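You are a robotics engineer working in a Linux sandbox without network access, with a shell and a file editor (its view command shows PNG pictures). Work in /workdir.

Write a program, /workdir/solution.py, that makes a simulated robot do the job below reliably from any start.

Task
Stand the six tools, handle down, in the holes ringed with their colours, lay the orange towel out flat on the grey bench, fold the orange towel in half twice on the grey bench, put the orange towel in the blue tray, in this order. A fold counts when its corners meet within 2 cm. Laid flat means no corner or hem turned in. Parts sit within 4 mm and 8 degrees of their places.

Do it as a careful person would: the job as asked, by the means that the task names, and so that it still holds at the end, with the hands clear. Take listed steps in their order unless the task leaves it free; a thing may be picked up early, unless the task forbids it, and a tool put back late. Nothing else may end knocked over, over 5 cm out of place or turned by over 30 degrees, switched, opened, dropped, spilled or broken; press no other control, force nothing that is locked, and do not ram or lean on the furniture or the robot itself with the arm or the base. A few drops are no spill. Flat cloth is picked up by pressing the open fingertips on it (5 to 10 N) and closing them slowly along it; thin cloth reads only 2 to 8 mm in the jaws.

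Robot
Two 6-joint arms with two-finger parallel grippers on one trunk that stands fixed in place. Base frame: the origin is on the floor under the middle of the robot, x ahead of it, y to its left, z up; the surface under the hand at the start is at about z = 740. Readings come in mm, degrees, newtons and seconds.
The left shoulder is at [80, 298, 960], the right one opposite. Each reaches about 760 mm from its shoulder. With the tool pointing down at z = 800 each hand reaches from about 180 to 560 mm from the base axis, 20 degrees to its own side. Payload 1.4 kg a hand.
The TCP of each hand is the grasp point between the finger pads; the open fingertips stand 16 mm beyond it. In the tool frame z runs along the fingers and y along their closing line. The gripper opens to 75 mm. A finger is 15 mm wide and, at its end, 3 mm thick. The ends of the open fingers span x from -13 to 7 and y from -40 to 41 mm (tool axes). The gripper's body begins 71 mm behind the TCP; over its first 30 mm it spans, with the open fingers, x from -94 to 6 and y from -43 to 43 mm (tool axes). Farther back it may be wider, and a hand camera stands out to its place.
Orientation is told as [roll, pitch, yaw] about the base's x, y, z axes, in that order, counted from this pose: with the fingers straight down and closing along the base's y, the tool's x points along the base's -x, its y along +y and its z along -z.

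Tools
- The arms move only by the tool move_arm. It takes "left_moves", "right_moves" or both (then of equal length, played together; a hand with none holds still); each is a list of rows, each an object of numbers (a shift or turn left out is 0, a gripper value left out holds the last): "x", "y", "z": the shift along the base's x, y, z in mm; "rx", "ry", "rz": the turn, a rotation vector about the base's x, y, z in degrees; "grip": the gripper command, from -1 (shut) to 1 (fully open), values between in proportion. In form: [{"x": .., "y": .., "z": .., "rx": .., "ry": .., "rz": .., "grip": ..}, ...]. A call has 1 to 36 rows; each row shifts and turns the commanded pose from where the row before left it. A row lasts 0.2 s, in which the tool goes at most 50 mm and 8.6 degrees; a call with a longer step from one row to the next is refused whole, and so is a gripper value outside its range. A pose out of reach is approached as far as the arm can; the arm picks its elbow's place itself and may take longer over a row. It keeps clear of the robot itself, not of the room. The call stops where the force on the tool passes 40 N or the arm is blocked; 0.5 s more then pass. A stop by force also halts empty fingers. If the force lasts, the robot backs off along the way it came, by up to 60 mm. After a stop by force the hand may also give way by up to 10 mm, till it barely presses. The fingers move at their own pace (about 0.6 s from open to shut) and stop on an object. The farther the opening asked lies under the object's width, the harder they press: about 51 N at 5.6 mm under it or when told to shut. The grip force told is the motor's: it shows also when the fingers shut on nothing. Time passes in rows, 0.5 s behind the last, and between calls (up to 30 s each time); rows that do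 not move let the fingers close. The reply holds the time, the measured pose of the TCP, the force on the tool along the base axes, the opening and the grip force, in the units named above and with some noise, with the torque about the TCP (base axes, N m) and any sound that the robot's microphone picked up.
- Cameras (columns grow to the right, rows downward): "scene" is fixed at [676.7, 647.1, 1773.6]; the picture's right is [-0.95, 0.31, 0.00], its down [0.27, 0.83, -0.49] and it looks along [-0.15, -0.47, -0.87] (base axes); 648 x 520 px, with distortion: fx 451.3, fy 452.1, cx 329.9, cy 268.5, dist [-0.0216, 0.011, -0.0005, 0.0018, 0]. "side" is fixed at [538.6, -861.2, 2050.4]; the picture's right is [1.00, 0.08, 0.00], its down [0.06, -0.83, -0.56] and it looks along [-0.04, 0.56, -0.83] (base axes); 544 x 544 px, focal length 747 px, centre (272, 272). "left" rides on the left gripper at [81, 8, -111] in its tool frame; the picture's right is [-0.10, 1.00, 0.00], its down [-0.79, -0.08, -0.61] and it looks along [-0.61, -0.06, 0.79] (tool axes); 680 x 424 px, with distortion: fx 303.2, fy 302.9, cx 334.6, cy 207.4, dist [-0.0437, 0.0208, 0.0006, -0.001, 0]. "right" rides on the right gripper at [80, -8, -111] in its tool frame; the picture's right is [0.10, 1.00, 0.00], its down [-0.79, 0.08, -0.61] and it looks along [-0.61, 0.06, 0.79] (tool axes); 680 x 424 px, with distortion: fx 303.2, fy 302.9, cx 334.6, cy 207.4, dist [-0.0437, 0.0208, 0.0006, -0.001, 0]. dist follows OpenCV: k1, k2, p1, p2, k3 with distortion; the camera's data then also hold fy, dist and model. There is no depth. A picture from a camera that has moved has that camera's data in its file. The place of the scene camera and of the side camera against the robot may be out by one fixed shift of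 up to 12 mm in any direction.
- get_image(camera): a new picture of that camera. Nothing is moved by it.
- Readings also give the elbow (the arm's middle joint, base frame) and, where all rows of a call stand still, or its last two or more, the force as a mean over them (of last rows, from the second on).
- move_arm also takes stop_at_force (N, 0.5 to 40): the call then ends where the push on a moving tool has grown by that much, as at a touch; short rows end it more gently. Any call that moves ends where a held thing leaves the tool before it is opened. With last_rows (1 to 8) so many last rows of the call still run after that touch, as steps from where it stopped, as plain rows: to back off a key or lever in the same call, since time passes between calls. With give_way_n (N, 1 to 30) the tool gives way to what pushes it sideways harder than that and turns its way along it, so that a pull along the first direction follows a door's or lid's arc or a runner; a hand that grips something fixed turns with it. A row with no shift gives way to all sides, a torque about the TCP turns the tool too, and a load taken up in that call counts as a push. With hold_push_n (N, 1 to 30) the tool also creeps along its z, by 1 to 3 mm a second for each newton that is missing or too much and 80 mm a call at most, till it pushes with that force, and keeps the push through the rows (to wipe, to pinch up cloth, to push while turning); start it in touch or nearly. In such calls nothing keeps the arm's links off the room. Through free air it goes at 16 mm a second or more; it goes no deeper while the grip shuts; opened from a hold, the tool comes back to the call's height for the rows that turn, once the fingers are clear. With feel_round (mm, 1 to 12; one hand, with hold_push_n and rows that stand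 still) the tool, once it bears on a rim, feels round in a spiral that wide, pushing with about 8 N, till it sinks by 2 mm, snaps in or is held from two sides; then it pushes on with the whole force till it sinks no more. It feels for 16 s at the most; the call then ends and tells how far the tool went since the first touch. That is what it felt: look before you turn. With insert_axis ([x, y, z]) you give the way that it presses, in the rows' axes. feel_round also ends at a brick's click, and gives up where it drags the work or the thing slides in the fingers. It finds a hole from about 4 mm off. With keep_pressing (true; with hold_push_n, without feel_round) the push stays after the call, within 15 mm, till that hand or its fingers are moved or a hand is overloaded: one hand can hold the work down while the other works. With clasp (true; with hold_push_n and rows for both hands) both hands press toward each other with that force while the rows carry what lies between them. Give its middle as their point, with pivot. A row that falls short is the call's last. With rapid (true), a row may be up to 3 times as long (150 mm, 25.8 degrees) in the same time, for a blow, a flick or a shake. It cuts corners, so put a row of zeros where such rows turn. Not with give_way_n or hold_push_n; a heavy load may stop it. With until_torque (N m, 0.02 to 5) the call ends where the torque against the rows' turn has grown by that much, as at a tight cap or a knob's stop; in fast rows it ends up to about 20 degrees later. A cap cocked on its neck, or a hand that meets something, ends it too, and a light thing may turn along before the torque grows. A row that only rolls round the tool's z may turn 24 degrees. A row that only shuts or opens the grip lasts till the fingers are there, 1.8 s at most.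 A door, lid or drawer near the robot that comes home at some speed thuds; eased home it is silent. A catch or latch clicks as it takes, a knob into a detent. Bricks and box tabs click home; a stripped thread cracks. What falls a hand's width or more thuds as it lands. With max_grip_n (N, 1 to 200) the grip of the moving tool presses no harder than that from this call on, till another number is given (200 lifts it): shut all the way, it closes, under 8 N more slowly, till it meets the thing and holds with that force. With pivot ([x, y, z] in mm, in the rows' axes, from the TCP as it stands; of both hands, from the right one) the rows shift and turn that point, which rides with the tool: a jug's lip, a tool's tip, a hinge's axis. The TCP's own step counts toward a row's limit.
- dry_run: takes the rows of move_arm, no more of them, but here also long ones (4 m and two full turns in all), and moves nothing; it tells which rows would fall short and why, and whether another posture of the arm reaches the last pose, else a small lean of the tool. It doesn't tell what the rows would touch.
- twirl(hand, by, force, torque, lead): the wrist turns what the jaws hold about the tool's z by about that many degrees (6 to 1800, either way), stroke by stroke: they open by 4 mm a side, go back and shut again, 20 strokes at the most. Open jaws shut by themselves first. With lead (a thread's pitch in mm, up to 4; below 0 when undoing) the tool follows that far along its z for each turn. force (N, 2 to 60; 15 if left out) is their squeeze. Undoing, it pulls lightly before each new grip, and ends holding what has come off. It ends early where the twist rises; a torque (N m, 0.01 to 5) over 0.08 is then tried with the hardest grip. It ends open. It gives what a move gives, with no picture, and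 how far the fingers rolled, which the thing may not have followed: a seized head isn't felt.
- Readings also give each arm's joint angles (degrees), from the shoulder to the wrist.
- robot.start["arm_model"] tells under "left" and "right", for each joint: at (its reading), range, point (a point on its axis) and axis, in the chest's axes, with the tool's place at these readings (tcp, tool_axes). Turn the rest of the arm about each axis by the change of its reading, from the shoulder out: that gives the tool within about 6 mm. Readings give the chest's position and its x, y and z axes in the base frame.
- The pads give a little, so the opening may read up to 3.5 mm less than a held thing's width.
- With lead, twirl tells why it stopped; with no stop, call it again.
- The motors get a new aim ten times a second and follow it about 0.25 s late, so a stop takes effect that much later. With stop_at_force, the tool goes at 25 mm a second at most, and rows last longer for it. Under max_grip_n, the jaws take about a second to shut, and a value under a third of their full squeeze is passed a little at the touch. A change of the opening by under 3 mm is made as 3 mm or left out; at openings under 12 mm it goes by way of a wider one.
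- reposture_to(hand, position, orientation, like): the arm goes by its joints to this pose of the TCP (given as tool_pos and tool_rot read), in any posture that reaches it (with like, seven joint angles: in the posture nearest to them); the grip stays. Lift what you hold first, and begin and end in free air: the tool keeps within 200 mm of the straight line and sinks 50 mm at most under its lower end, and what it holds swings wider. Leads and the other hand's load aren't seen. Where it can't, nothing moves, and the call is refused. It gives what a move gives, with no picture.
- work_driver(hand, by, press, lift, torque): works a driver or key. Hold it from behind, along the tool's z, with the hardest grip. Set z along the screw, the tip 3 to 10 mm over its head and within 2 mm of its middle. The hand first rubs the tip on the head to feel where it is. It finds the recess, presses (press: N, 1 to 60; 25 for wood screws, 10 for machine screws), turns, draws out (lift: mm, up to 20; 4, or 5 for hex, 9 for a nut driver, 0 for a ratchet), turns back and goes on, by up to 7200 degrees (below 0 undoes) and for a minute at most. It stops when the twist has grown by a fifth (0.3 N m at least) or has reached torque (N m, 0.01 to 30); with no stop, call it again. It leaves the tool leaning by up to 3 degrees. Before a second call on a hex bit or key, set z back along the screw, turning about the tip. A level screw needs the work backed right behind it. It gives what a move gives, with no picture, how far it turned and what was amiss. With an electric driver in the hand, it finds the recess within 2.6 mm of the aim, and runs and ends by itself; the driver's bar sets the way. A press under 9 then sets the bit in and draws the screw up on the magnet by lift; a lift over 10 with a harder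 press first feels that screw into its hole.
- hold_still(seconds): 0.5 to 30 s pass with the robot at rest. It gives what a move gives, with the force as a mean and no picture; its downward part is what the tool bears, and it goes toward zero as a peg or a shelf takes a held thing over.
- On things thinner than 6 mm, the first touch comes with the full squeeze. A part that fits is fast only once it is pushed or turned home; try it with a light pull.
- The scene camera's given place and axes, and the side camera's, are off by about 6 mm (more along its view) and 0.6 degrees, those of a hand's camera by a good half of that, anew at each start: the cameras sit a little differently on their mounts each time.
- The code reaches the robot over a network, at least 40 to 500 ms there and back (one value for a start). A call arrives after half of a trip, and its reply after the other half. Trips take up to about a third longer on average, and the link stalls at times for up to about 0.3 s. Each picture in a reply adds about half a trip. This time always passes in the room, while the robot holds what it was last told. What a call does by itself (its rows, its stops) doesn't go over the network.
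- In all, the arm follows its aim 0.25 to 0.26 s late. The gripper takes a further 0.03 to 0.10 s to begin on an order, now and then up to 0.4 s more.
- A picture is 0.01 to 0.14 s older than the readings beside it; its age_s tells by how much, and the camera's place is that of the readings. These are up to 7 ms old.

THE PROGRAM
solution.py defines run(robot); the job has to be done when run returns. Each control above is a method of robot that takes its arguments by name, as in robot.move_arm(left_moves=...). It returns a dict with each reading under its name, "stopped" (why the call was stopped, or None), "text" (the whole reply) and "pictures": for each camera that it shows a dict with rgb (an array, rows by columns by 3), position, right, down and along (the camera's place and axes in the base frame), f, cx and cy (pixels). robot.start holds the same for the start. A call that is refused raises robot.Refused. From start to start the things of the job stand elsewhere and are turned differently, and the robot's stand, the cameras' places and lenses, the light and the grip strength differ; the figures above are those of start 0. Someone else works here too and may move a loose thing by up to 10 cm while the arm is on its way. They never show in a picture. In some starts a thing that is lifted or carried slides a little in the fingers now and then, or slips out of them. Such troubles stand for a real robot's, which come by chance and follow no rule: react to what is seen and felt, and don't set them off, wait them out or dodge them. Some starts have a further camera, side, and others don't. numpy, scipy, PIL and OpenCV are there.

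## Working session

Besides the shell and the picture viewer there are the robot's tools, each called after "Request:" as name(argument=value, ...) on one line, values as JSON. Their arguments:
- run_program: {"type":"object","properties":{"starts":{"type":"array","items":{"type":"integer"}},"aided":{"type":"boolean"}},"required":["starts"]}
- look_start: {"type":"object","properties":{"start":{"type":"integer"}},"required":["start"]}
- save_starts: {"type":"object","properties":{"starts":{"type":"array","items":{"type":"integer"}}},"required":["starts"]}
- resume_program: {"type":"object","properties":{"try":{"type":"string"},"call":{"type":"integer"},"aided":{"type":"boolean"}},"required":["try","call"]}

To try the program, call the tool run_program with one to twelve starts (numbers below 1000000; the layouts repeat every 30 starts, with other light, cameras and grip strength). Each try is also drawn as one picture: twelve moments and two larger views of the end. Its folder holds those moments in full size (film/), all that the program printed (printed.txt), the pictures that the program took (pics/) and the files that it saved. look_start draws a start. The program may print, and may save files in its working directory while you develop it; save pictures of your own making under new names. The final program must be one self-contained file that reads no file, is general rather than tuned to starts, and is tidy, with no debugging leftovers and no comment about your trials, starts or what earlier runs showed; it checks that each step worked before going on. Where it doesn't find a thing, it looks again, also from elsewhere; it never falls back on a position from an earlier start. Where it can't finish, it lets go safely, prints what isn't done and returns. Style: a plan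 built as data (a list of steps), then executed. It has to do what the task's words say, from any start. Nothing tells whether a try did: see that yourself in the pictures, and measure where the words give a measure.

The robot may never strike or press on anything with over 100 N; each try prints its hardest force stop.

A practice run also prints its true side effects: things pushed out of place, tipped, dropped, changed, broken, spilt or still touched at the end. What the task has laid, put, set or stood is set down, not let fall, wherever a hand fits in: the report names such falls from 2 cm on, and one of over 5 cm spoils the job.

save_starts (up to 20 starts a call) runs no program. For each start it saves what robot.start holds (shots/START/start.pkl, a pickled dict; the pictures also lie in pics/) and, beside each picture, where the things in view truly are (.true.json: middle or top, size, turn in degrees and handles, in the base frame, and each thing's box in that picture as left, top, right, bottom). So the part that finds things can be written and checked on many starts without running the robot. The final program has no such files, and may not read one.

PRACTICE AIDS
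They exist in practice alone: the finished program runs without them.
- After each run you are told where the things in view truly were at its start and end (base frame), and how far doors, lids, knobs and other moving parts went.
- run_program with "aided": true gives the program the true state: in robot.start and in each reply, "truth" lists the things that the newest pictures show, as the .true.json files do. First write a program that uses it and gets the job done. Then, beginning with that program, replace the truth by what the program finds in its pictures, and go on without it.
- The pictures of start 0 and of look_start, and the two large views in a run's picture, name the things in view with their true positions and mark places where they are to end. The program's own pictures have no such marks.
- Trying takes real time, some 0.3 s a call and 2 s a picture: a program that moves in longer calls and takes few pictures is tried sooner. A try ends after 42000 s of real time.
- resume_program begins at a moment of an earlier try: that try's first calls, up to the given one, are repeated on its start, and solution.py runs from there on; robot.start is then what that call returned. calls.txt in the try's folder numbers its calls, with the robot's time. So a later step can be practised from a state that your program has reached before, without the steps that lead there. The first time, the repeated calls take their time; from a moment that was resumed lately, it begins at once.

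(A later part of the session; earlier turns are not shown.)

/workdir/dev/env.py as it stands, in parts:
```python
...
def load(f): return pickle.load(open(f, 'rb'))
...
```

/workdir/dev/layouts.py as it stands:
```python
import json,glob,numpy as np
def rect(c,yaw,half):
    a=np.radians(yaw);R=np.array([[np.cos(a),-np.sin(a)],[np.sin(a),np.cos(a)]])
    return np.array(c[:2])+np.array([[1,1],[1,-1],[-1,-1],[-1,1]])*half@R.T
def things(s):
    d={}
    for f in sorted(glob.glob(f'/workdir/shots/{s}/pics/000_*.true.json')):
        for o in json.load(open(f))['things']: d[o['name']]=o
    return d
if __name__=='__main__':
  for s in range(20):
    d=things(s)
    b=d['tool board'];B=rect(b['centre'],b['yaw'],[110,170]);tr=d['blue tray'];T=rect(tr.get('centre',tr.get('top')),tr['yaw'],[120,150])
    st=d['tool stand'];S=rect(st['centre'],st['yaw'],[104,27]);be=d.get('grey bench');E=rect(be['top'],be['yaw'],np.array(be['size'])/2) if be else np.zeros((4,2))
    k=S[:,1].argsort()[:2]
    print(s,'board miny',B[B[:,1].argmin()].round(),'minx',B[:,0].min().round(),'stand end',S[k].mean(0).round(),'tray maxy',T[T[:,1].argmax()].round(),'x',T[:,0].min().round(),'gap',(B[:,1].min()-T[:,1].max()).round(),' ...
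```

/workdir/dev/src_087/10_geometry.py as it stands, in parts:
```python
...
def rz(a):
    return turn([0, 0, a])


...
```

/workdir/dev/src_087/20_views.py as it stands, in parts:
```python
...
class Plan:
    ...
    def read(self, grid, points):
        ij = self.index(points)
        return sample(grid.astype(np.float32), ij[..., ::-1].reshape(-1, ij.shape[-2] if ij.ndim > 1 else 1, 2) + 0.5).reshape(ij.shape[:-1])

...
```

```bash
cd /workdir/dev; cat g3.py; echo ------; cat g2.py; echo -----; cat g1.py
```

```text
# offline dry run with a drawn world
exec(open('/workdir/dev/f1.py').read().split("if __name__")[0])
CHECKPOINT=ORDER=lambda *a:None
PATIENCE=(0,1),(70,70)
def dry(s,verbose):
    global LOG
    sc,d=scene_of(s); fake(sc); rig=sc.rig; tr=d['blue tray']; W=dict(tray=Tray((*tr.get('centre',tr.get('top'))[:2],tr['yaw']+90)))
    for a in rig.arms.values(): a.q=a.joints_for(rest_pose(a)); a.aim=a.q.copy()
    A=np.array(d['orange towel']['own_corners'][2][:2]); c=np.array(d['orange towel']['centre'][:2])
    W['towel']=np.array([A,A+130*along(85)[:2],c+[0,110],c+[-90,20],c+[-50,-70],A+130*along(172)[:2]]);W['h']=6
    pics=rig.robot.start['pictures']
    def look_(n):
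        v=View(n,dict(pics[n]),rig.fixed[n] if n in rig.fixed else rig.arms[n].camera()); im=np.full_like(v.rgb,100)
        g=v.on_level(np.stack(np.meshgrid(np.arange(im.shape[1]),np.arange(im.shape[0])),-1)+.5,BENCH); g1=v.on_level(np.stack(np.meshgrid(np.arange(im.shape[1]),np.arange(im.shape[0])),-1)+.5,BENCH+30)
        plan=Plan((0,-700),(1000,600),1.0)
        for poly,h,col in ((W['tray'].corners,30,(30,70,130)),(W['towel'],W['h'],(170,85,35))):
            m=plan.fill(poly)
            for k in (0,.5,1): im[plan.read(m,g+(g1-g)*k*h/30)>.5]=col
        v.rgb=im
        if n in rig.arms: rig.arms[n].hide_gripper(v)
        return v
    rig.look=look_
    G=globals(); saved={}
    def hook(name,after=None,before=None):
        f=saved[name]=G[name]
        def g(*a,**k):
            before and before(); r=f(*a,**k); after and after(); return r
        G[name]=g
    o=lambda *p:sc.workplace+np.array(p,float)
    def tr_(): h=o(25,-170);u=along(40)[:2];v=along(130)[:2];e=h+350*u; W['towel']=np.array([e,e-70*u+70*v,h+60*u+50*v,h+60*u-50*v,e-70*u-70*v])
    def st(t,h=6): return lambda:W.update(towel=t(),h=h)
    hook('trail',before=tr_); hook('shift_tray',after=lambda:W.update(tray=Tray(sc.tray.place)))
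    hook('trade_corner',before=st(lambda:np.array([o(20,200),o(20,-200),o(240,-85),o(180,-25),o(200,57)])-[0,sc.workplace[1]]))
    hook('lay_near',after=st(lambda:rectangle(o(203,-12),2,(162,145))))
    hook('lay_far',after=st(lambda:rectangle(o(193,-13),-4,(190,148)))); hook('smooth',after=st(lambda:rectangle(o(203,3),2,(204,148))))
    def apex(): W['towel']=rectangle(o(150,2),1,(60,149)) if W['h']==6 else rectangle(o(150,0),-2,(58,102))
    hook('take_hem',after=apex)
    hook('fold_over',after=lambda:W.update(towel=rectangle(o(106,-4),-2,(102,154)),h=12) if W['h']==6 else W.update(towel=rectangle(o(133,0),-2,(77,102)),h=22))
    hook('turn_towel',after=st(lambda:rectangle(o(160,0),-2,(154,102)),12))
    hook('put_in_tray',after=st(lambda:rectangle(sc.tray.pose[0],0,(102,77)),22))
    saved['stretch']=G['stretch']; G['stretch']=lambda scene:(saved['stretch'](scene),450)[1]
    saved['TOWEL']=G['TOWEL']; G['TOWEL']=lambda:np.array([[900,900,0.]]*4)
    lines=[]; LOG=lambda *a:lines.append(' '.join(str(round(float(x),2) if isinstance(x,(float,np.floating)) else x) for x in a))
    t=time.time(); VAR.update(until=1,rng=np.random.default_rng(0))
    try:
        left=execute(sc,[Step('', lambda s: None, None, 1)] + [s._replace(tries=1) for s in build_plan(sc)[6:8]])
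        exec(open('/workdir/dev/t16.py').read().split('def run')[0], G)
        W.update(towel=rectangle(o(106,-4),-2,(102,154)),h=12); T=W['towel']
        for kind in ('low','mid','skim'):
            relay(sc,{a:(T[3 if a is rig.left else 2],45*a.side) for a in rig.arms.values()},2,{a:np.array([2,-5.,0]) for a in rig.arms.values()},kind,'iron',0)
        relay(sc,{rig.right:(T[2],-45)},2,{rig.right:np.array([2,-5.,0])},kind,'up',0)
        W.update(towel=rectangle(o(133,0),-2,(77,102)),h=22); T=W['towel']
        relay(sc,{rig.right:(T[2],-45)},4,{rig.right:np.array([28,0.,0])},'mid','iron',0)
        sc.open_side=-45
        lay_flat(sc)
    finally:
        G.update(saved)
        if verbose: print('\n'.join(l[:330] for l in lines))
    import re
    worst=[(int(m[2]),int(m[3]),k) for k,l in enumerate(lines) if 'carry' in l or 'stages' in l for m in re.findall(r'(-?\d+)/(-?\d+)/(-?\d+)/(-?\d+)',l)]
    print(s,'left',[x.name for x in left][:1],[l[:80] for l in lines if 'TROUBLE' in l],'slack',min(worst),'room',min(w[1:] for w in worst),'travel',min((float(l.split()[-1]),k) for k,l in enumerate(lines) if 'travel' in l),round(time.time()-t))
for s in sys.argv[2:]: dry(int(s),int(sys.argv[1]))
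------
# offline dry run with a drawn world
exec(open('/workdir/dev/f1.py').read().split("if __name__")[0])
CHECKPOINT=ORDER=lambda *a:None
PATIENCE=(0,1),(70,70)
def dry(s,verbose):
    global LOG
    sc,d=scene_of(s); fake(sc); rig=sc.rig; tr=d['blue tray']; W=dict(tray=Tray((*tr.get('centre',tr.get('top'))[:2],tr['yaw']+90)))
    for a in rig.arms.values(): a.q=a.joints_for(rest_pose(a)); a.aim=a.q.copy()
    A=np.array(d['orange towel']['own_corners'][2][:2]); c=np.array(d['orange towel']['centre'][:2])
    W['towel']=np.array([A,A+130*along(85)[:2],c+[0,110],c+[-90,20],c+[-50,-70],A+130*along(172)[:2]]);W['h']=6
    pics=rig.robot.start['pictures']
    def look_(n):
        v=View(n,dict(pics[n]),rig.fixed[n] if n in rig.fixed else rig.arms[n].camera()); im=np.full_like(v.rgb,100)
        g=v.on_level(np.stack(np.meshgrid(np.arange(im.shape[1]),np.arange(im.shape[0])),-1)+.5,BENCH); g1=v.on_level(np.stack(np.meshgrid(np.arange(im.shape[1]),np.arange(im.shape[0])),-1)+.5,BENCH+30)
        plan=Plan((0,-700),(1000,600),1.0)
        for poly,h,col in ((W['tray'].corners,30,(30,70,130)),(W['towel'],W['h'],(170,85,35))):
            m=plan.fill(poly)
            for k in (0,.5,1): im[plan.read(m,g+(g1-g)*k*h/30)>.5]=col
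        v.rgb=im
        if n in rig.arms: rig.arms[n].hide_gripper(v)
        return v
    rig.look=look_
    G=globals(); saved={}
    def hook(name,after=None,before=None):
        f=saved[name]=G[name]
        def g(*a,**k):
            before and before(); r=f(*a,**k); after and after(); return r
        G[name]=g
    o=lambda *p:sc.workplace+np.array(p,float)
    def tr_(): h=o(25,-170);u=along(40)[:2];v=along(130)[:2];e=h+350*u; W['towel']=np.array([e,e-70*u+70*v,h+60*u+50*v,h+60*u-50*v,e-70*u-70*v])
    def st(t,h=6): return lambda:W.update(towel=t(),h=h)
    hook('trail',before=tr_); hook('shift_tray',after=lambda:W.update(tray=Tray(sc.tray.place)))
    hook('trade_corner',before=st(lambda:np.array([o(20,200),o(20,-200),o(240,-85),o(180,-25),o(200,57)])-[0,sc.workplace[1]]))
    hook('lay_near',after=st(lambda:rectangle(o(203,-12),2,(162,145))))
    hook('lay_far',after=st(lambda:rectangle(o(193,-13),-4,(190,148)))); hook('smooth',after=st(lambda:rectangle(o(203,3),2,(204,148))))
    def apex(): W['towel']=rectangle(o(150,2),1,(60,149)) if W['h']==6 else rectangle(o(150,0),-2,(58,102))
    hook('take_hem',after=apex)
    hook('fold_over',after=lambda:W.update(towel=rectangle(o(106,-4),-2,(102,154)),h=12) if W['h']==6 else W.update(towel=rectangle(o(133,0),-2,(77,102)),h=22))
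    hook('turn_towel',after=st(lambda:rectangle(o(160,0),-2,(154,102)),12))
    hook('put_in_tray',after=st(lambda:rectangle(sc.tray.pose[0],0,(102,77)),22))
    saved['stretch']=G['stretch']; G['stretch']=lambda scene:(saved['stretch'](scene),450)[1]
    saved['TOWEL']=G['TOWEL']; G['TOWEL']=lambda:np.array([[900,900,0.]]*4)
    lines=[]; LOG=lambda *a:lines.append(' '.join(str(round(float(x),2) if isinstance(x,(float,np.floating)) else x) for x in a))
    t=time.time(); VAR.update(until=1,rng=np.random.default_rng(0))
    try:
        left=execute(sc,[Step('', lambda s: None, None, 1)] + [s._replace(tries=1) for s in build_plan(sc)[6:8]])
        for kind in ('diag8','across'):
            VAR['peel']=kind
            W.update(towel=rectangle(o(106,-4),-2,(102,154)),h=12); sc.open_side=-45
            lay_flat(sc)
            W.update(towel=rectangle(o(133,0),-2,(77,102)),h=22); sc.open_side=-45
            lay_flat(sc)
        W.update(towel=rectangle(sc.tray.pose[0],0,(102,77)),h=22); sc.open_side=-135
        lay_flat(sc)
    finally:
        G.update(saved)
        if verbose: print('\n'.join(l[:330] for l in lines))
    import re
    worst=[(int(m[2]),int(m[3]),k) for k,l in enumerate(lines) if 'carry' in l or 'stages' in l for m in re.findall(r'(-?\d+)/(-?\d+)/(-?\d+)/(-?\d+)',l)]
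    print(s,'left',[x.name for x in left][:1],[l[:80] for l in lines if 'TROUBLE' in l],'slack',min(worst),'room',min(w[1:] for w in worst),'travel',min((float(l.split()[-1]),k) for k,l in enumerate(lines) if 'travel' in l),round(time.time()-t))
for s in sys.argv[2:]: dry(int(s),int(sys.argv[1]))
-----
# offline dry run with a drawn world
exec(open('/workdir/dev/f1.py').read().split("if __name__")[0])
CHECKPOINT=ORDER=lambda *a:None
PATIENCE=(0,1),(70,70)
def dry(s,verbose):
    global LOG
    sc,d=scene_of(s); fake(sc); rig=sc.rig; tr=d['blue tray']; W=dict(tray=Tray((*tr.get('centre',tr.get('top'))[:2],tr['yaw']+90)))
    for a in rig.arms.values(): a.q=a.joints_for(rest_pose(a)); a.aim=a.q.copy()
    A=np.array(d['orange towel']['own_corners'][2][:2]); c=np.array(d['orange towel']['centre'][:2])
    W['towel']=np.array([A,A+130*along(85)[:2],c+[0,110],c+[-90,20],c+[-50,-70],A+130*along(172)[:2]]);W['h']=6
    pics=rig.robot.start['pictures']
    def look_(n):
        v=View(n,dict(pics[n]),rig.fixed[n] if n in rig.fixed else rig.arms[n].camera()); im=np.full_like(v.rgb,100)
        g=v.on_level(np.stack(np.meshgrid(np.arange(im.shape[1]),np.arange(im.shape[0])),-1)+.5,BENCH); g1=v.on_level(np.stack(np.meshgrid(np.arange(im.shape[1]),np.arange(im.shape[0])),-1)+.5,BENCH+30)
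        plan=Plan((0,-700),(1000,600),1.0)
        for poly,h,col in ((W['tray'].corners,30,(30,70,130)),(W['towel'],W['h'],(170,85,35))):
            m=plan.fill(poly)
            for k in (0,.5,1): im[plan.read(m,g+(g1-g)*k*h/30)>.5]=col
        v.rgb=im
        if n in rig.arms: rig.arms[n].hide_gripper(v)
        return v
    rig.look=look_
    G=globals(); saved={}
    def hook(name,after=None,before=None):
        f=saved[name]=G[name]
        def g(*a,**k):
            before and before(); r=f(*a,**k); after and after(); return r
        G[name]=g
    o=lambda *p:sc.workplace+np.array(p,float)
    def tr_(): h=o(25,-170);u=along(40)[:2];v=along(130)[:2];e=h+350*u; W['towel']=np.array([e,e-70*u+70*v,h+60*u+50*v,h+60*u-50*v,e-70*u-70*v])
    def st(t,h=6): return lambda:W.update(towel=t(),h=h)
    hook('trail',before=tr_); hook('shift_tray',after=lambda:W.update(tray=Tray(sc.tray.place)))
    hook('trade_corner',before=st(lambda:np.array([o(20,200),o(20,-200),o(240,-85),o(180,-25),o(200,57)])-[0,sc.workplace[1]]))
    hook('lay_near',after=st(lambda:rectangle(o(203,-12),2,(162,145))))
    hook('lay_far',after=st(lambda:rectangle(o(193,-13),-4,(190,148)))); hook('smooth',after=st(lambda:rectangle(o(203,3),2,(204,148))))
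    def apex(): W['towel']=rectangle(o(150,2),1,(60,149)) if W['h']==6 else rectangle(o(150,0),-2,(58,102))
    hook('take_hem',after=apex)
    hook('fold_over',after=lambda:W.update(towel=rectangle(o(106,-4),-2,(102,154)),h=12) if W['h']==6 else W.update(towel=rectangle(o(133,0),-2,(77,102)),h=22))
    hook('turn_towel',after=st(lambda:rectangle(o(160,0),-2,(154,102)),12))
    hook('put_in_tray',after=st(lambda:rectangle(sc.tray.pose[0],0,(102,77)),22))
    saved['stretch']=G['stretch']; G['stretch']=lambda scene:(saved['stretch'](scene),450)[1]
    saved['TOWEL']=G['TOWEL']; G['TOWEL']=lambda:np.array([[900,900,0.]]*4)
    lines=[]; LOG=lambda *a:lines.append(' '.join(str(round(float(x),2) if isinstance(x,(float,np.floating)) else x) for x in a))
    t=time.time(); VAR.update(until=1,rng=np.random.default_rng(0))
    try: left=execute(sc,[Step('', lambda s: None, None, 1)] + [s._replace(tries=1) for s in build_plan(sc)[6:-1]])
    finally:
        G.update(saved)
        if verbose: print('\n'.join(l[:330] for l in lines))
    import re
    worst=[(int(m[2]),int(m[3]),k) for k,l in enumerate(lines) if 'carry' in l or 'stages' in l for m in re.findall(r'(-?\d+)/(-?\d+)/(-?\d+)/(-?\d+)',l)]
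    print(s,'left',[x.name for x in left][:1],[l[:80] for l in lines if 'TROUBLE' in l],'slack',min(worst),'room',min(w[1:] for w in worst),'travel',min((float(l.split()[-1]),k) for k,l in enumerate(lines) if 'travel' in l),round(time.time()-t))
for s in sys.argv[2:]: dry(int(s),int(sys.argv[1]))
```

```bash
cd /workdir/dev; cp -r src src_088; python3 y1.py 2>&1 | cut -c1-260; cat f1.py | head -30
```

```text
/workdir/runs/085_start121/d040_peer.pkl 7
/workdir/runs/085_start121/d041_peer.pkl 7
/workdir/runs/085_start121/d049_peer.pkl 7
/workdir/runs/085_start121/d054_peer.pkl 7
/workdir/runs/085_start124/d038_peer.pkl 7
/workdir/runs/085_start124/d039_peer.pkl 7
/workdir/runs/085_start124/d047_peer.pkl 7
/workdir/runs/085_start124/d052_peer.pkl 7
/workdir/runs/085_start124/d087_peer.pkl 7
/workdir/runs/085_start124/d088_peer.pkl 7
/workdir/runs/085_start124/d096_peer.pkl 7
/workdir/runs/085_start124/d101_peer.pkl 7
/workdir/runs/085_start130/d043_peer.pkl 7
/workdir/runs/085_start130/d044_peer.pkl 7
/workdir/runs/085_start130/d052_peer.pkl 7
/workdir/runs/085_start130/d057_peer.pkl 7
/workdir/runs/085_start130/d091_peer.pkl 7
/workdir/runs/085_start130/d092_peer.pkl 7
/workdir/runs/085_start130/d100_peer.pkl 7
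/workdir/runs/085_start130/d105_peer.pkl 7
/workdir/runs/085_start131/d039_peer.pkl 7
/workdir/runs/085_start131/d040_peer.pkl 7
/workdir/runs/085_start131/d048_peer.pkl 7
/workdir/runs/085_start131/d053_peer.pkl 7
/workdir/runs/085_start131/d082_peer.pkl 7
/workdir/runs/085_start131/d083_peer.pkl 7
/workdir/runs/085_start131/d091_peer.pkl 7
/workdir/runs/085_start131/d096_peer.pkl 7
/workdir/runs/085_start132/d035_peer.pkl 7
/workdir/runs/085_start132/d036_peer.pkl 7
/workdir/runs/085_start132/d044_peer.pkl 7
/workdir/runs/085_start132/d049_peer.pkl 7
/workdir/runs/085_start132/d078_peer.pkl 7
/workdir/runs/085_start132/d079_peer.pkl 7
/workdir/runs/085_start132/d087_peer.pkl 7
/workdir/runs/085_start132/d092_peer.pkl 7
/workdir/runs/085_start133/d061_peer.pkl 7
/workdir/runs/085_start133/d062_peer.pkl 7
/workdir/runs/085_start133/d070_peer.pkl 7
/workdir/runs/085_start133/d075_peer.pkl 7
/workdir/runs/085_start134/d040_peer.pkl 7
/workdir/runs/085_start134/d041_peer.pkl 7
/workdir/runs/085_start134/d049_peer.pkl 7
/workdir/runs/085_start134/d054_peer.pkl 7
/workdir/runs/085_start134/d081_peer.pkl 7
/workdir/runs/085_start134/d082_peer.pkl 7
/workdir/runs/085_start134/d090_peer.pkl 7
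/workdir/runs/085_start134/d095_peer.pkl 7
/workdir/runs/085_start136/d058_peer.pkl 7
/workdir/runs/085_start136/d059_peer.pkl 7
/workdir/runs/085_start136/d067_peer.pkl 7
/workdir/runs/085_start136/d072_peer.pkl 7
/workdir/runs/085_start186/d044_peer.pkl 7
/workdir/runs/085_start186/d045_peer.pkl 7
/workdir/runs/085_start186/d053_peer.pkl 7
/workdir/runs/085_start186/d058_peer.pkl 7
/workdir/runs/085_start186/d091_peer.pkl 7
/workdir/runs/085_start186/d092_peer.pkl 7
/workdir/runs/085_start186/d100_peer.pkl 7
/workdir/runs/085_start186/d105_peer.pkl 7
/workdir/runs/085_start189/d061_peer.pkl 7
/workdir/runs/085_start189/d062_peer.pkl 7
/workdir/runs/085_start189/d092_peer.pkl 7
/workdir/runs/085_start189/d093_peer.pkl 7
/workdir/runs/085_start189/d101_peer.pkl 7
/workdir/runs/085_start189/d106_peer.pkl 7
/workdir/runs/085_start195/d049_peer.pkl 7
/workdir/runs/085_start195/d050_peer.pkl 7
/workdir/runs/085_start195/d059_peer.pkl 7
/workdir/runs/085_start195/d064_peer.pkl 7
/workdir/runs/085_start199/d057_peer.pkl 7
/workdir/runs/085_start199/d058_peer.pkl 7
/workdir/runs/085_start199/d066_peer.pkl 7
/workdir/runs/085_start199/d071_peer.pkl 7
A 99
  share pct [67.5 75.2 80.2 83.9 88.7]
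  m 0 12 68 ok 68 [1, 2, 2, 3, 3, 4, 4, 4, 4, 4, 4, 4, 5, 5, 5, 5, 5, 6, 6, 6, 6, 6, 6, 7, 7, 7, 7, 7, 7, 8, 8, 8, 8, 8, 8, 9, 9, 9, 9, 9, 9, 9, 9, 9, 9, 10, 10, 10, 10, 11, 11, 12, 12, 12, 12, 12, 13, 13, 13, 13, 13, 14, 14, 15, 15, 17, 17, 17]
  m 12 15 9 ok 9 [8, 11, 12, 13, 13, 13, 14, 14, 14]
  m 15 17 4 ok 4 [4, 9, 13, 15]
  m 17 18 1 ok 1 [16]
  m 18 19 0 ok 0 []
  m 19 20 1 ok 1 [17]
  m 20 22 2 ok 1 [18, 22]
  m 22 25 4 ok 2 [17, 20, 21, 22]
  m 25 100 9 ok 6 [17, 18, 18, 18, 20, 20, 22, 26, 52]
B 99
   088_start283/d022_peer.pkl m 1.7 true 71.1 [-17.  69.   5.] share 0.39 area 1523
   086_start226/d041_peer.pkl m 1.8 true 98.3 [-97.  16.  16.] share 0.43 area 1762
   087_start248/d086_peer.pkl m 7.3 true 13.0 [-11.   7.   6.] share 0.40 area 1654
   087_start247/d022_peer.pkl m 12.4 true 15.8 [-9. 13.  6.] share 0.51 area 2062
   086_start228/d102_peer.pkl m 13.1 true 18.0 [-6. 17.  0.] share 0.51 area 1989
   086_start213/d077_peer.pkl m 13.6 true 18.0 [ 1. 18.  7.] share 0.55 area 2137
   086_start217/d043_peer.pkl m 13.9 true 18.0 [-6. 17.  6.] share 0.53 area 2232
   086_start218/d069_peer.pkl m 15.4 true 20.2 [-11.  17.   7.] share 0.52 area 1904
   087_start247/d080_peer.pkl m 15.6 true 22.0 [-17.  14.   0.] share 0.41 area 1565
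   086_start228/d140_peer.pkl m 15.8 true 21.4 [-4. 21.  6.] share 0.52 area 2220
   087_start242/d083_peer.pkl m 16.2 true 19.0 [-1. 19.  2.] share 0.51 area 1800
   086_start215/d089_peer.pkl m 16.7 true 20.6 [-5. 20. 17.] share 0.57 area 2426
   087_start241/d022_peer.pkl m 16.9 true 20.6 [13. 16. 11.] share 0.66 area 2282
   086_start210/d168_peer.pkl m 17.2 true 19.1 [-2. 19.  5.] share 0.50 area 2170
   088_start275/d046_peer.pkl m 17.6 true 19.3 [ 7. 18. 13.] share 0.55 area 1982
   088_start279/d048_peer.pkl m 17.6 true 23.5 [-5. 23.  0.] share 0.47 area 1845
   088_start281/d034_peer.pkl m 17.8 true 22.1 [ 2. 22. 12.] share 0.46 area 1810
   087_start247/d054_peer.pkl m 17.9 true 21.0 [ 9. 19. 12.] share 0.57 area 2199
   087_start254/d055_peer.pkl m 18.2 true 19.2 [-3. 19.  7.] share 0.47 area 1741
   087_start245/d086_peer.pkl m 18.4 true 41.8 [ 8. 41.  4.] share 0.56 area 2104
   088_start279/d045_peer.pkl m 18.6 true 24.3 [-4. 24.  0.] share 0.43 area 1752
   087_start251/d071_peer.pkl m 18.9 true 22.0 [ 0. 22. 23.] share 0.54 area 2061
   087_start248/d055_peer.pkl m 19.0 true 19.7 [-8. 18.  5.] share 0.53 area 2266
   087_start249/d076_peer.pkl m 19.1 true 21.9 [-15.  16.  20.] share 0.53 area 2316
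   087_start248/d040_peer.pkl m 19.2 true 21.1 [-2. 21. 19.] share 0.56 area 1890
   086_start210/d129_peer.pkl m 19.4 true 45.1 [-44.  10.   0.] share 0.30 area 1233
   087_start255/d024_peer.pkl m 19.7 true 22.0 [-1. 22. 24.] share 0.43 area 1341
   087_start240/d038_peer.pkl m 20.3 true 24.0 [-17.  17.   9.] share 0.38 area 1627
  share pct [39.7 50.4 58.2 63.5 77.9]
  m 0 12 13 ok 11 [8, 10, 10, 10, 11, 12, 13, 13, 14, 14, 17, 71, 98]
  m 12 15 15 ok 15 [11, 12, 13, 13, 14, 14, 15, 15, 16, 16, 16, 17, 18, 18, 18]
  m 15 17 14 ok 9 [11, 14, 14, 15, 16, 16, 17, 18, 19, 20, 21, 21, 21, 22]
  m 17 18 7 ok 4 [16, 18, 19, 19, 21, 22, 24]
  m 18 19 11 ok 8 [16, 17, 17, 17, 19, 19, 20, 20, 22, 24, 42]
  m 19 20 8 ok 4 [16, 20, 20, 20, 21, 22, 22, 45]
  m 20 22 14 ok 3 [17, 19, 19, 21, 21, 21, 22, 22, 22, 22, 22, 23, 24, 24]
  m 22 25 13 ok 1 [20, 21, 22, 22, 22, 22, 22, 22, 23, 23, 24, 24, 26]
  m 25 100 4 ok 0 [22, 26, 34, 34]
Q 85
   088_start283/d038_peer.pkl m 11.2 true 24.2 [24. -3. 11.] share 0.73 area 3757
   087_start245/d095_peer.pkl m 13.8 true 26.0 [-6. -6. 26.] share 0.68 area 2860
   088_start281/d048_peer.pkl m 15.5 true 21.9 [-8.  5. 30.] share 0.52 area 1983
   086_start212/d062_peer.pkl m 17.1 true 21.1 [-21.  -2.  28.] share 0.61 area 1937
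   088_start272/d036_peer.pkl m 17.2 true 20.1 [ 9. 18. 29.] share 0.70 area 3234
   088_start281/d049_peer.pkl m 17.2 true 21.0 [-7.  5. 31.] share 0.53 area 2015
   088_start273/d031_peer.pkl m 17.6 true 17.2 [-8. -4. 25.] share 0.54 area 2067
   088_start281/d047_peer.pkl m 17.9 true 23.4 [-10.   4.  29.] share 0.51 area 1970
   088_start277/d035_peer.pkl m 18.4 true 20.2 [-12.   7.  22.] share 0.51 area 2044
   088_start283/d036_peer.pkl m 18.6 true 20.1 [18.  9. 20.] share 0.69 area 3407
   088_start272/d034_peer.pkl m 18.9 true 20.0 [-1.  7. 37.] share 0.64 area 3073
   088_start272/d032_peer.pkl m 20.1 true 24.0 [ 4. 18. 28.] share 0.42 area 1782
  share pct [53.6 56.  60.8 64.  80.5]
  m 0 12 7 ok 6 [9, 11, 13, 13, 13, 13, 24]
  m 12 15 10 ok 9 [12, 13, 13, 14, 14, 14, 16, 17, 19, 26]
  m 15 17 14 ok 13 [12, 12, 13, 13, 14, 14, 15, 16, 17, 17, 19, 19, 19, 22]
  m 17 18 8 ok 4 [17, 17, 18, 19, 20, 21, 21, 23]
  m 18 19 8 ok 5 [11, 16, 17, 19, 19, 20, 20, 20]
  m 19 20 0 ok 0 []
  m 20 22 7 ok 4 [19, 20, 20, 20, 20, 23, 24]
  m 22 25 13 ok 2 [16, 18, 20, 21, 22, 22, 22, 23, 23, 24, 25, 26, 27]
  m 25 100 18 ok 3 [9, 18, 19, 20, 25, 25, 25, 26, 26, 26, 27, 29, 30, 37, 38, 39, 42, 50]
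T 27
   087_start243/d048_peer.pkl m 5.8 true 20.1 [-18.   9.  26.] share 0.72 area 2703
   088_start281/d056_peer.pkl m 12.2 true 20.2 [-5.  7. 28.] share 0.70 area 2389
   086_start212/d067_peer.pkl m 13.7 true 26.6 [-22.  15.  24.] share 0.60 area 2155
   087_start247/d094_peer.pkl m 16.8 true 22.4 [-9. -7. 44.] share 0.57 area 1651
   088_start273/d041_peer.pkl m 19.1 true 24.8 [-19.  16.  15.] share 0.70 area 2635
  share pct [53.  56.  66.3 68.3 77.4]
  m 0 12 4 ok 3 [12, 15, 15, 20]
  m 12 15 5 ok 3 [11, 13, 14, 20, 27]
  m 15 17 5 ok 4 [11, 15, 16, 20, 22]
  m 17 18 0 ok 0 []
  m 18 19 1 ok 1 [17]
  m 19 20 3 ok 2 [18, 20, 25]
  m 20 22 1 ok 0 [24]
  m 22 25 2 ok 1 [17, 22]
  m 25 100 6 ok 0 [23, 24, 24, 26, 30, 48]
exec(open('/workdir/dev/env.py').read())
from layouts import things
def scene_of(s):
    class R:
        start=load(f'/workdir/shots/{s}/start.pkl')
        def get_image(self,camera): return {'pictures':{camera:self.start['pictures'][camera]}}
    sc=Scene(R()); d=things(s); b=d['tool board']
    pose=level_pose(b['centre'],b['yaw']+90)
    sc.board=Board(pose,dict(zip(COLOURS,range(6)))); sc.board.lying={}; sc.stand=Stand(pose,dict(zip(COLOURS,range(6)))); sc.stand.filled=set(COLOURS)
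    return sc,d
def tint(v):
    im=v.rgb[...,::-1].copy()
    im[v.free==0]=(im[v.free==0]*0.5+[60,0,60]).astype(np.uint8)
    for m,c in ((v.towel,(0,255,0)),(v.tray,(0,255,255))):
        cv2.drawContours(im,cv2.findContours(m.astype(np.uint8),cv2.RETR_LIST,1)[0],-1,c,1)
    return im
if __name__=='__main__':
    ims=[]
    for s in range(20):
        sc,d=scene_of(s); t=time.time()
        views=[look(sc,n) for n in ('scene','right')]
        L0=LOG; LOG=(lambda *a:None) if s not in (0,3,5,10) else LOG
        ok=fit_tray(sc,views[:1]); LOG=L0
        tr=d['blue tray']; A=np.array(d['orange towel']['own_corners'][2])
        tips=sorted(towel_footprint(views[:1]).tips(),key=lambda t:t.flaw)
        print(s,ok and (sc.tray.pose[0]-tr.get('centre',tr.get('top')))[:2],ok and round(wrap(sc.tray.yaw-tr['yaw']-90,180),1),[((t.point-A)[:2].astype(int).tolist(),int(t.inward),round(float(t.flaw),2)) for t in tips[:3]],round(time.time()-t,1))
        ims.append(tint(views[0]))
    mont(ims,'/workdir/dev/m.png',5,0.6)
```

```bash
cd /workdir/dev; cat y2.py; echo ----; cat y3.py; echo ----; cat y4.py; cat mont.py
```

```text
exec(open('/workdir/dev/env.py').read())
out=pickle.load(open('/tmp/peers.pkl','rb'))
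def draw_(o):
    im=np.clip(o['rgb'].astype(float)*1.15,0,255).astype(np.uint8).copy()
    xy=o['xy']; 
    def px(p):
        d=length(xy-p[:2]); i=np.unravel_index(d.argmin(),d.shape); return int(i[1]),int(i[0])
    c,_=cv2.findContours(o['upper'].astype(np.uint8),cv2.RETR_EXTERNAL,cv2.CHAIN_APPROX_NONE); cv2.drawContours(im,c,-1,(255,255,255),1)
    for k,p in enumerate(o['pts']): cv2.circle(im,px(p),2,[(255,255,0),(0,255,0),(0,255,0),(0,255,0),(0,255,255)][k],-1)
    S=o['S']
    if o['side'] in 'QT':
        for k,n in enumerate(('A1','A2','B1','B2')):
            q=px(S[k,:2]-S[0,:2]+o['pts'][-1]); cv2.drawMarker(im,q,[(0,0,255),(0,0,0),(255,0,255),(255,0,0)][k],cv2.MARKER_CROSS,5)
    cv2.putText(im,o['f'][14:-9]+' m%.0f t%.0f'%(o['m'],o['true']),(2,12),0,.4,(255,255,255))
    cv2.putText(im,str((S[:,2]-S[0,2]).astype(int)),(2,26),0,.4,(255,255,255))
    return im
if __name__=='__main__':
    sel=[o for o in out if eval(sys.argv[1])]
    print(len(sel)); mont([draw_(o) for o in sel][:20],'/workdir/dev/m.png',4,1.3)
----
exec(open('/workdir/dev/env.py').read())
out=pickle.load(open('/tmp/peers.pkl','rb'))
B=[o for o in out if o['side']=='B' and o['true']<32 and o['share']>.46]
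T=np.array([o['off'][:2]@rz(o['outward']+45)[:2,:2] for o in B])
for k in (1,2):
    M=np.array([(o['pts'][0]-o['pts'][k])@rz(o['outward']+45)[:2,:2] for o in B])
    print(k,'err mean',(M-T).mean(0),'sd',(M-T).std(0),'true',T.mean(0),T.std(0))
for side in 'QT':
  Q=[o for o in out if o['side']==side and o['true']<35]
  for name,t,m in (('B1-A1',lambda S:S[2]-S[0],lambda p:p[0]-p[4]),('B1-B2',lambda S:S[2]-S[3],lambda p:p[0]-p[2]),('B1-mid',lambda S:S[2]-S[[0,1,3]].mean(0),lambda p:p[0]-p[[2,4]].mean(0))):
    T=np.array([t(o['S'])[:2]@rz(o['outward']+45)[:2,:2] for o in Q]);M=np.array([m(o['pts'])@rz(o['outward']+45)[:2,:2] for o in Q])
    print(side,name,'err',(M-T).mean(0),(M-T).std(0),'true',T.mean(0),T.std(0))
  print([(round(o['m']),round(cdist(o['pts'][1:],o['pts'][1:]).max()),round(cdist(o['S'][[0,1,3],:2],o['S'][[0,1,3],:2]).max())) for o in Q if o['m']>17.5])
----
exec(open('/workdir/dev/env.py').read())
out=pickle.load(open('/tmp/peers.pkl','rb'))
Q=[o for o in out if o['side'] in 'QT' and len(o['pts'])==5]
for o in sorted(Q,key=lambda o:length(o['pts'][4]-o['pts'][2])):
    p,S=o['pts'],o['S']; R=rz(o['outward']+45)[:2,:2]; d=length(p[4]-p[2])
    if d<7.5 or S[1,2]-S[0,2]<3: print(o['f'][14:-9],o['side'],'d %.1f m %.0f true %.0f'%(d,cdist(p,p).max()-1.5,o['true']),'A2',(S[1,:2]-S[0,:2])@R,'z',S[1,2]-S[0,2],'B2',(S[3,:2]-S[0,:2])@R,'B1',(S[2,:2]-S[0,:2])@R,'| top',(p[0]-p[4])@R,'out',(p[2]-p[4])@R)
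print([o['f'] for o in out if o['side'] in 'QT' and len(o['pts'])==4])
import sys, cv2, numpy as np
def mont(files, out='dev/m.png', cols=2, scale=1.0, label=True):
    ims = []
    for f in files:
        im = cv2.imread(f) if isinstance(f, str) else f
        im = cv2.resize(im, None, fx=scale, fy=scale, interpolation=cv2.INTER_CUBIC if scale > 1 else cv2.INTER_AREA)
        if label and isinstance(f, str):
            cv2.putText(im, f.split('/')[-1][:-4], (4, 16), 0, 0.5, (0, 255, 255), 1)
        ims.append(im)
    H = max(i.shape[0] for i in ims); W = max(i.shape[1] for i in ims)
    rows = (len(ims) + cols - 1) // cols
    o = np.zeros((rows * H, cols * W, 3), np.uint8)
    for k, i in enumerate(ims):
        o[k // cols * H:k // cols * H + i.shape[0], k % cols * W:k % cols * W + i.shape[1]] = i
    cv2.imwrite(out, o)
if __name__ == '__main__':
    mont(sys.argv[3:], cols=int(sys.argv[1]), scale=float(sys.argv[2]))
```

```bash
cd /workdir/dev; python3 y2.py "o['side']=='T' and o['m']<21"; python3 - <<'E'
exec(open('/workdir/dev/env.py').read())
out=pickle.load(open('/tmp/peers.pkl','rb'))
for o in sorted(out,key=lambda o:o['f']):
    if o['side']=='T':
        p,S=o['pts'],o['S']; R=rz(o['outward']+45)[:2,:2]
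        print(o['f'][14:-9],'m %.0f true %.0f sh %.2f'%(cdist(p,p).max()-1.5,o['true'],o['share']),'A2',(S[1,:2]-S[0,:2])@R,'B2',(S[3,:2]-S[0,:2])@R,'B1',(S[2,:2]-S[0,:2])@R,'z',(S[:,2]-S[0,2]).round(),'| top',(p[0]-p[-1])@R,'out',(p[2]-p[-1])@R, 'low err',(p[-1]-S[0,:2])@R)
E
```

```text
18
086_start210/d059 m 23 true 17 sh 0.53 A2 [ 0.6 -7. ] B2 [10.7 -6.6] B1 [-6.4 -7.7] z [ 0.  5. 21. 18.] | top [-11.2 -10.4] out [ 9.9 -7.1] low err [ 5.5 -1.6]
086_start210/d182 m 44 true 48 sh 0.50 A2 [11.3 12.7] B2 [7.2 6.8] B1 [-29.3 -12.3] z [ 0. 13.  3. 16.] | top [-27.9 -19.9] out [ 0.7 -5.8] low err [ 6.  -0.7]
086_start212/d067 m 14 true 27 sh 0.60 A2 [ -7.7 -23.1] B2 [ -7.4 -21.1] B1 [-18.2 -19.4] z [ 0.  0. 24.  7.] | top [-7.6  5.2] out [4.4 2.6] low err [-16.5  -9. ]
086_start213/d171 m 15 true 13 sh 0.67 A2 [ 7.9 -1. ] B2 [ 6.4 -5.8] B1 [-5.3 -2.4] z [ 0.  5. 19. 17.] | top [-3.2 -3.5] out [ 8.6 -2.8] low err [ -1.2 -11.8]
086_start215/d103 m 12 true 11 sh 0.70 A2 [10. -1.] B2 [11.  1.] B1 [ 2. -1.] z [ 0.  5. 19. 11.] | top [-1.  -8.2] out [  7.8 -11.3] low err [17.8  6.6]
086_start216/d153 m 19 true 18 sh 0.68 A2 [ 5.1 -2.9] B2 [16.2 -7.6] B1 [ 0.2 -8. ] z [ 0.  5. 22. 12.] | top [ 1.5 -9.9] out [ 17.3 -11. ] low err [0.2 7.7]
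086_start217/d057 m 19 true 17 sh 0.77 A2 [12.   0.2] B2 [17.2  2.9] B1 [14.1  1.1] z [ 0.  4. 20. 15.] | top [15.   8.2] out [16.7  7.9] low err [-1.2 -3.4]
086_start220/d155 m 49 true 26 sh 0.68 A2 [ 16. -15.] B2 [ 22. -14.] B1 [  3. -16.] z [ 0. 17. 41. 23.] | top [31.2 -5.8] out [49.7 -5.3] low err [-28.2   6.5]
086_start223/d159 m 14 true 14 sh 0.68 A2 [2.1 0.9] B2 [12.4  7.3] B1 [-1.7  6.1] z [ 0.  5. 20. 19.] | top [-2.   1.9] out [12.3  3.2] low err [ 1.1 -1.9]
086_start228/d154 m 27 true 23 sh 0.60 A2 [14.9  2.4] B2 [22.9  3.6] B1 [5.9 5.1] z [ 0.  5. 26.  9.] | top [11.5  8.6] out [27.1  6.5] low err [-17.1   9.3]
087_start242/d033 m 15 true 16 sh 0.60 A2 [ 5.  -1.9] B2 [  4.3 -14.9] B1 [-5.9 -4.1] z [ 0.  5. 21. 10.] | top [-10.1  -3. ] out [  2.5 -13.8] low err [-5.4 15.4]
087_start242/d097 m 15 true 11 sh 0.74 A2 [3. 1.] B2 [ 2. -1.] B1 [-7. -3.] z [ 0.  8. 18. 13.] | top [-6.4 -0.8] out [3.9 0.1] low err [-9.5 16.9]
087_start243/d048 m 6 true 20 sh 0.72 A2 [  0.3 -17. ] B2 [  2.5 -19.9] B1 [ -7.6 -18.6] z [ 0.  0. 26.  5.] | top [-3.4 -3. ] out [ 2.8 -5.1] low err [  2.3 -21.9]
087_start247/d094 m 17 true 22 sh 0.57 A2 [  8.5 -17.2] B2 [21.9 -4.6] B1 [ 6.8 -9.2] z [ 0. 15. 44. 39.] | top [-16.7  -4. ] out [-10.7 -14. ] low err [18.7 -2.1]
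087_start249/d037 m 11 true 12 sh 0.76 A2 [9.1 2.5] B2 [12.1  2.4] B1 [ 2.9 -1.2] z [ 0.  6. 18. 14.] | top [ 1.4 -0.9] out [11.1 -0.2] low err [ 6. -9.]
087_start249/d090 m 19 true 20 sh 0.71 A2 [9.9 7.2] B2 [13.9  8.2] B1 [-0.9 -5. ] z [ 0. -1. 16.  4.] | top [-0.3 -6.6] out [14.4  1.4] low err [ 5.4 -5.6]
087_start255/d038 m 10 true 15 sh 0.68 A2 [15.1  1.2] B2 [12.   0.3] B1 [ 2.9 -2.2] z [ 0.  3. 28.  9.] | top [-1.5 -6.4] out [ 8.6 -4.8] low err [ 12.6 -15.8]
088_start270/d044 m 17 true 15 sh 0.66 A2 [ 4. -4.] B2 [14. -0.] B1 [-1. -2.] z [ 0.  5. 19. 22.] | top [-3.7 -6.1] out [12.7 -5.5] low err [6.5 3. ]
088_start271/d044 m 23 true 22 sh 0.65 A2 [1. 1.] B2 [12.1  2.6] B1 [-8.2 -6.7] z [ 0.  5. 25. 25.] | top [-8.4 -3.9] out [11.1  0.5] low err [ 7.7 -9.8]
088_start272/d042 m 33 true 24 sh 0.56 A2 [2.8 2.2] B2 [12.8  3.1] B1 [15.5 18.4] z [ 0.  5. 25. 15.] | top [14.3 21.8] out [12.6  6.2] low err [-13.5  11.9]
088_start273/d041 m 19 true 25 sh 0.70 A2 [ -1.3 -10. ] B2 [  3.5 -15.1] B1 [-16.6 -18.4] z [ 0.  3. 15. 15.] | top [ -9.2 -11.9] out [  6.2 -10.1] low err [ -0.4 -13.4]
088_start276/d041 m 26 true 24 sh 0.66 A2 [11.6  1.6] B2 [ 5.2 -9.3] B1 [ -6.1 -14. ] z [ 0.  2. 27. 19.] | top [ -4.7 -14.8] out [  5.4 -12.3] low err [0.4 6.2]
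088_start277/d045 m 30 true 30 sh 0.52 A2 [ 2.6 -4.3] B2 [-2.2 -1.8] B1 [-26.6 -13.3] z [ 0.  5. 12. 19.] | top [-26.7 -14.4] out [ 2.3 -6.9] low err [-0.6  4.2]
088_start278/d045 m 17 true 20 sh 0.58 A2 [-2.   0.1] B2 [12.9 -2.8] B1 [-5.7  4.4] z [ 0.  6. 18. 12.] | top [-4.3  2.7] out [13.1 -0.9] low err [-0.1 -7.2]
088_start281/d056 m 12 true 20 sh 0.70 A2 [ 3.9 -3.1] B2 [12.1  1.6] B1 [-7.2 -4.8] z [ 0.  5. 28.  8.] | top [ 2.4 -6.8] out [13.2 -2.6] low err [-16.7  28.3]
088_start282/d043 m 12 true 15 sh 0.70 A2 [9. 1.] B2 [ 8. -4.] B1 [-4. -6.] z [ 0.  5. 23. 21.] | top [-12.9  -3.8] out [-1.3 -4.1] low err [ 5.7 16.2]
088_start283/d044 m 21 true 24 sh 0.75 A2 [ 2.6 -6.2] B2 [  8.2 -14.5] B1 [23.8 -3.4] z [ 0.  5. 11. 14.] | top [19.  -4.9] out [22.3 -5.6] low err [ 4.5 -5.5]
```

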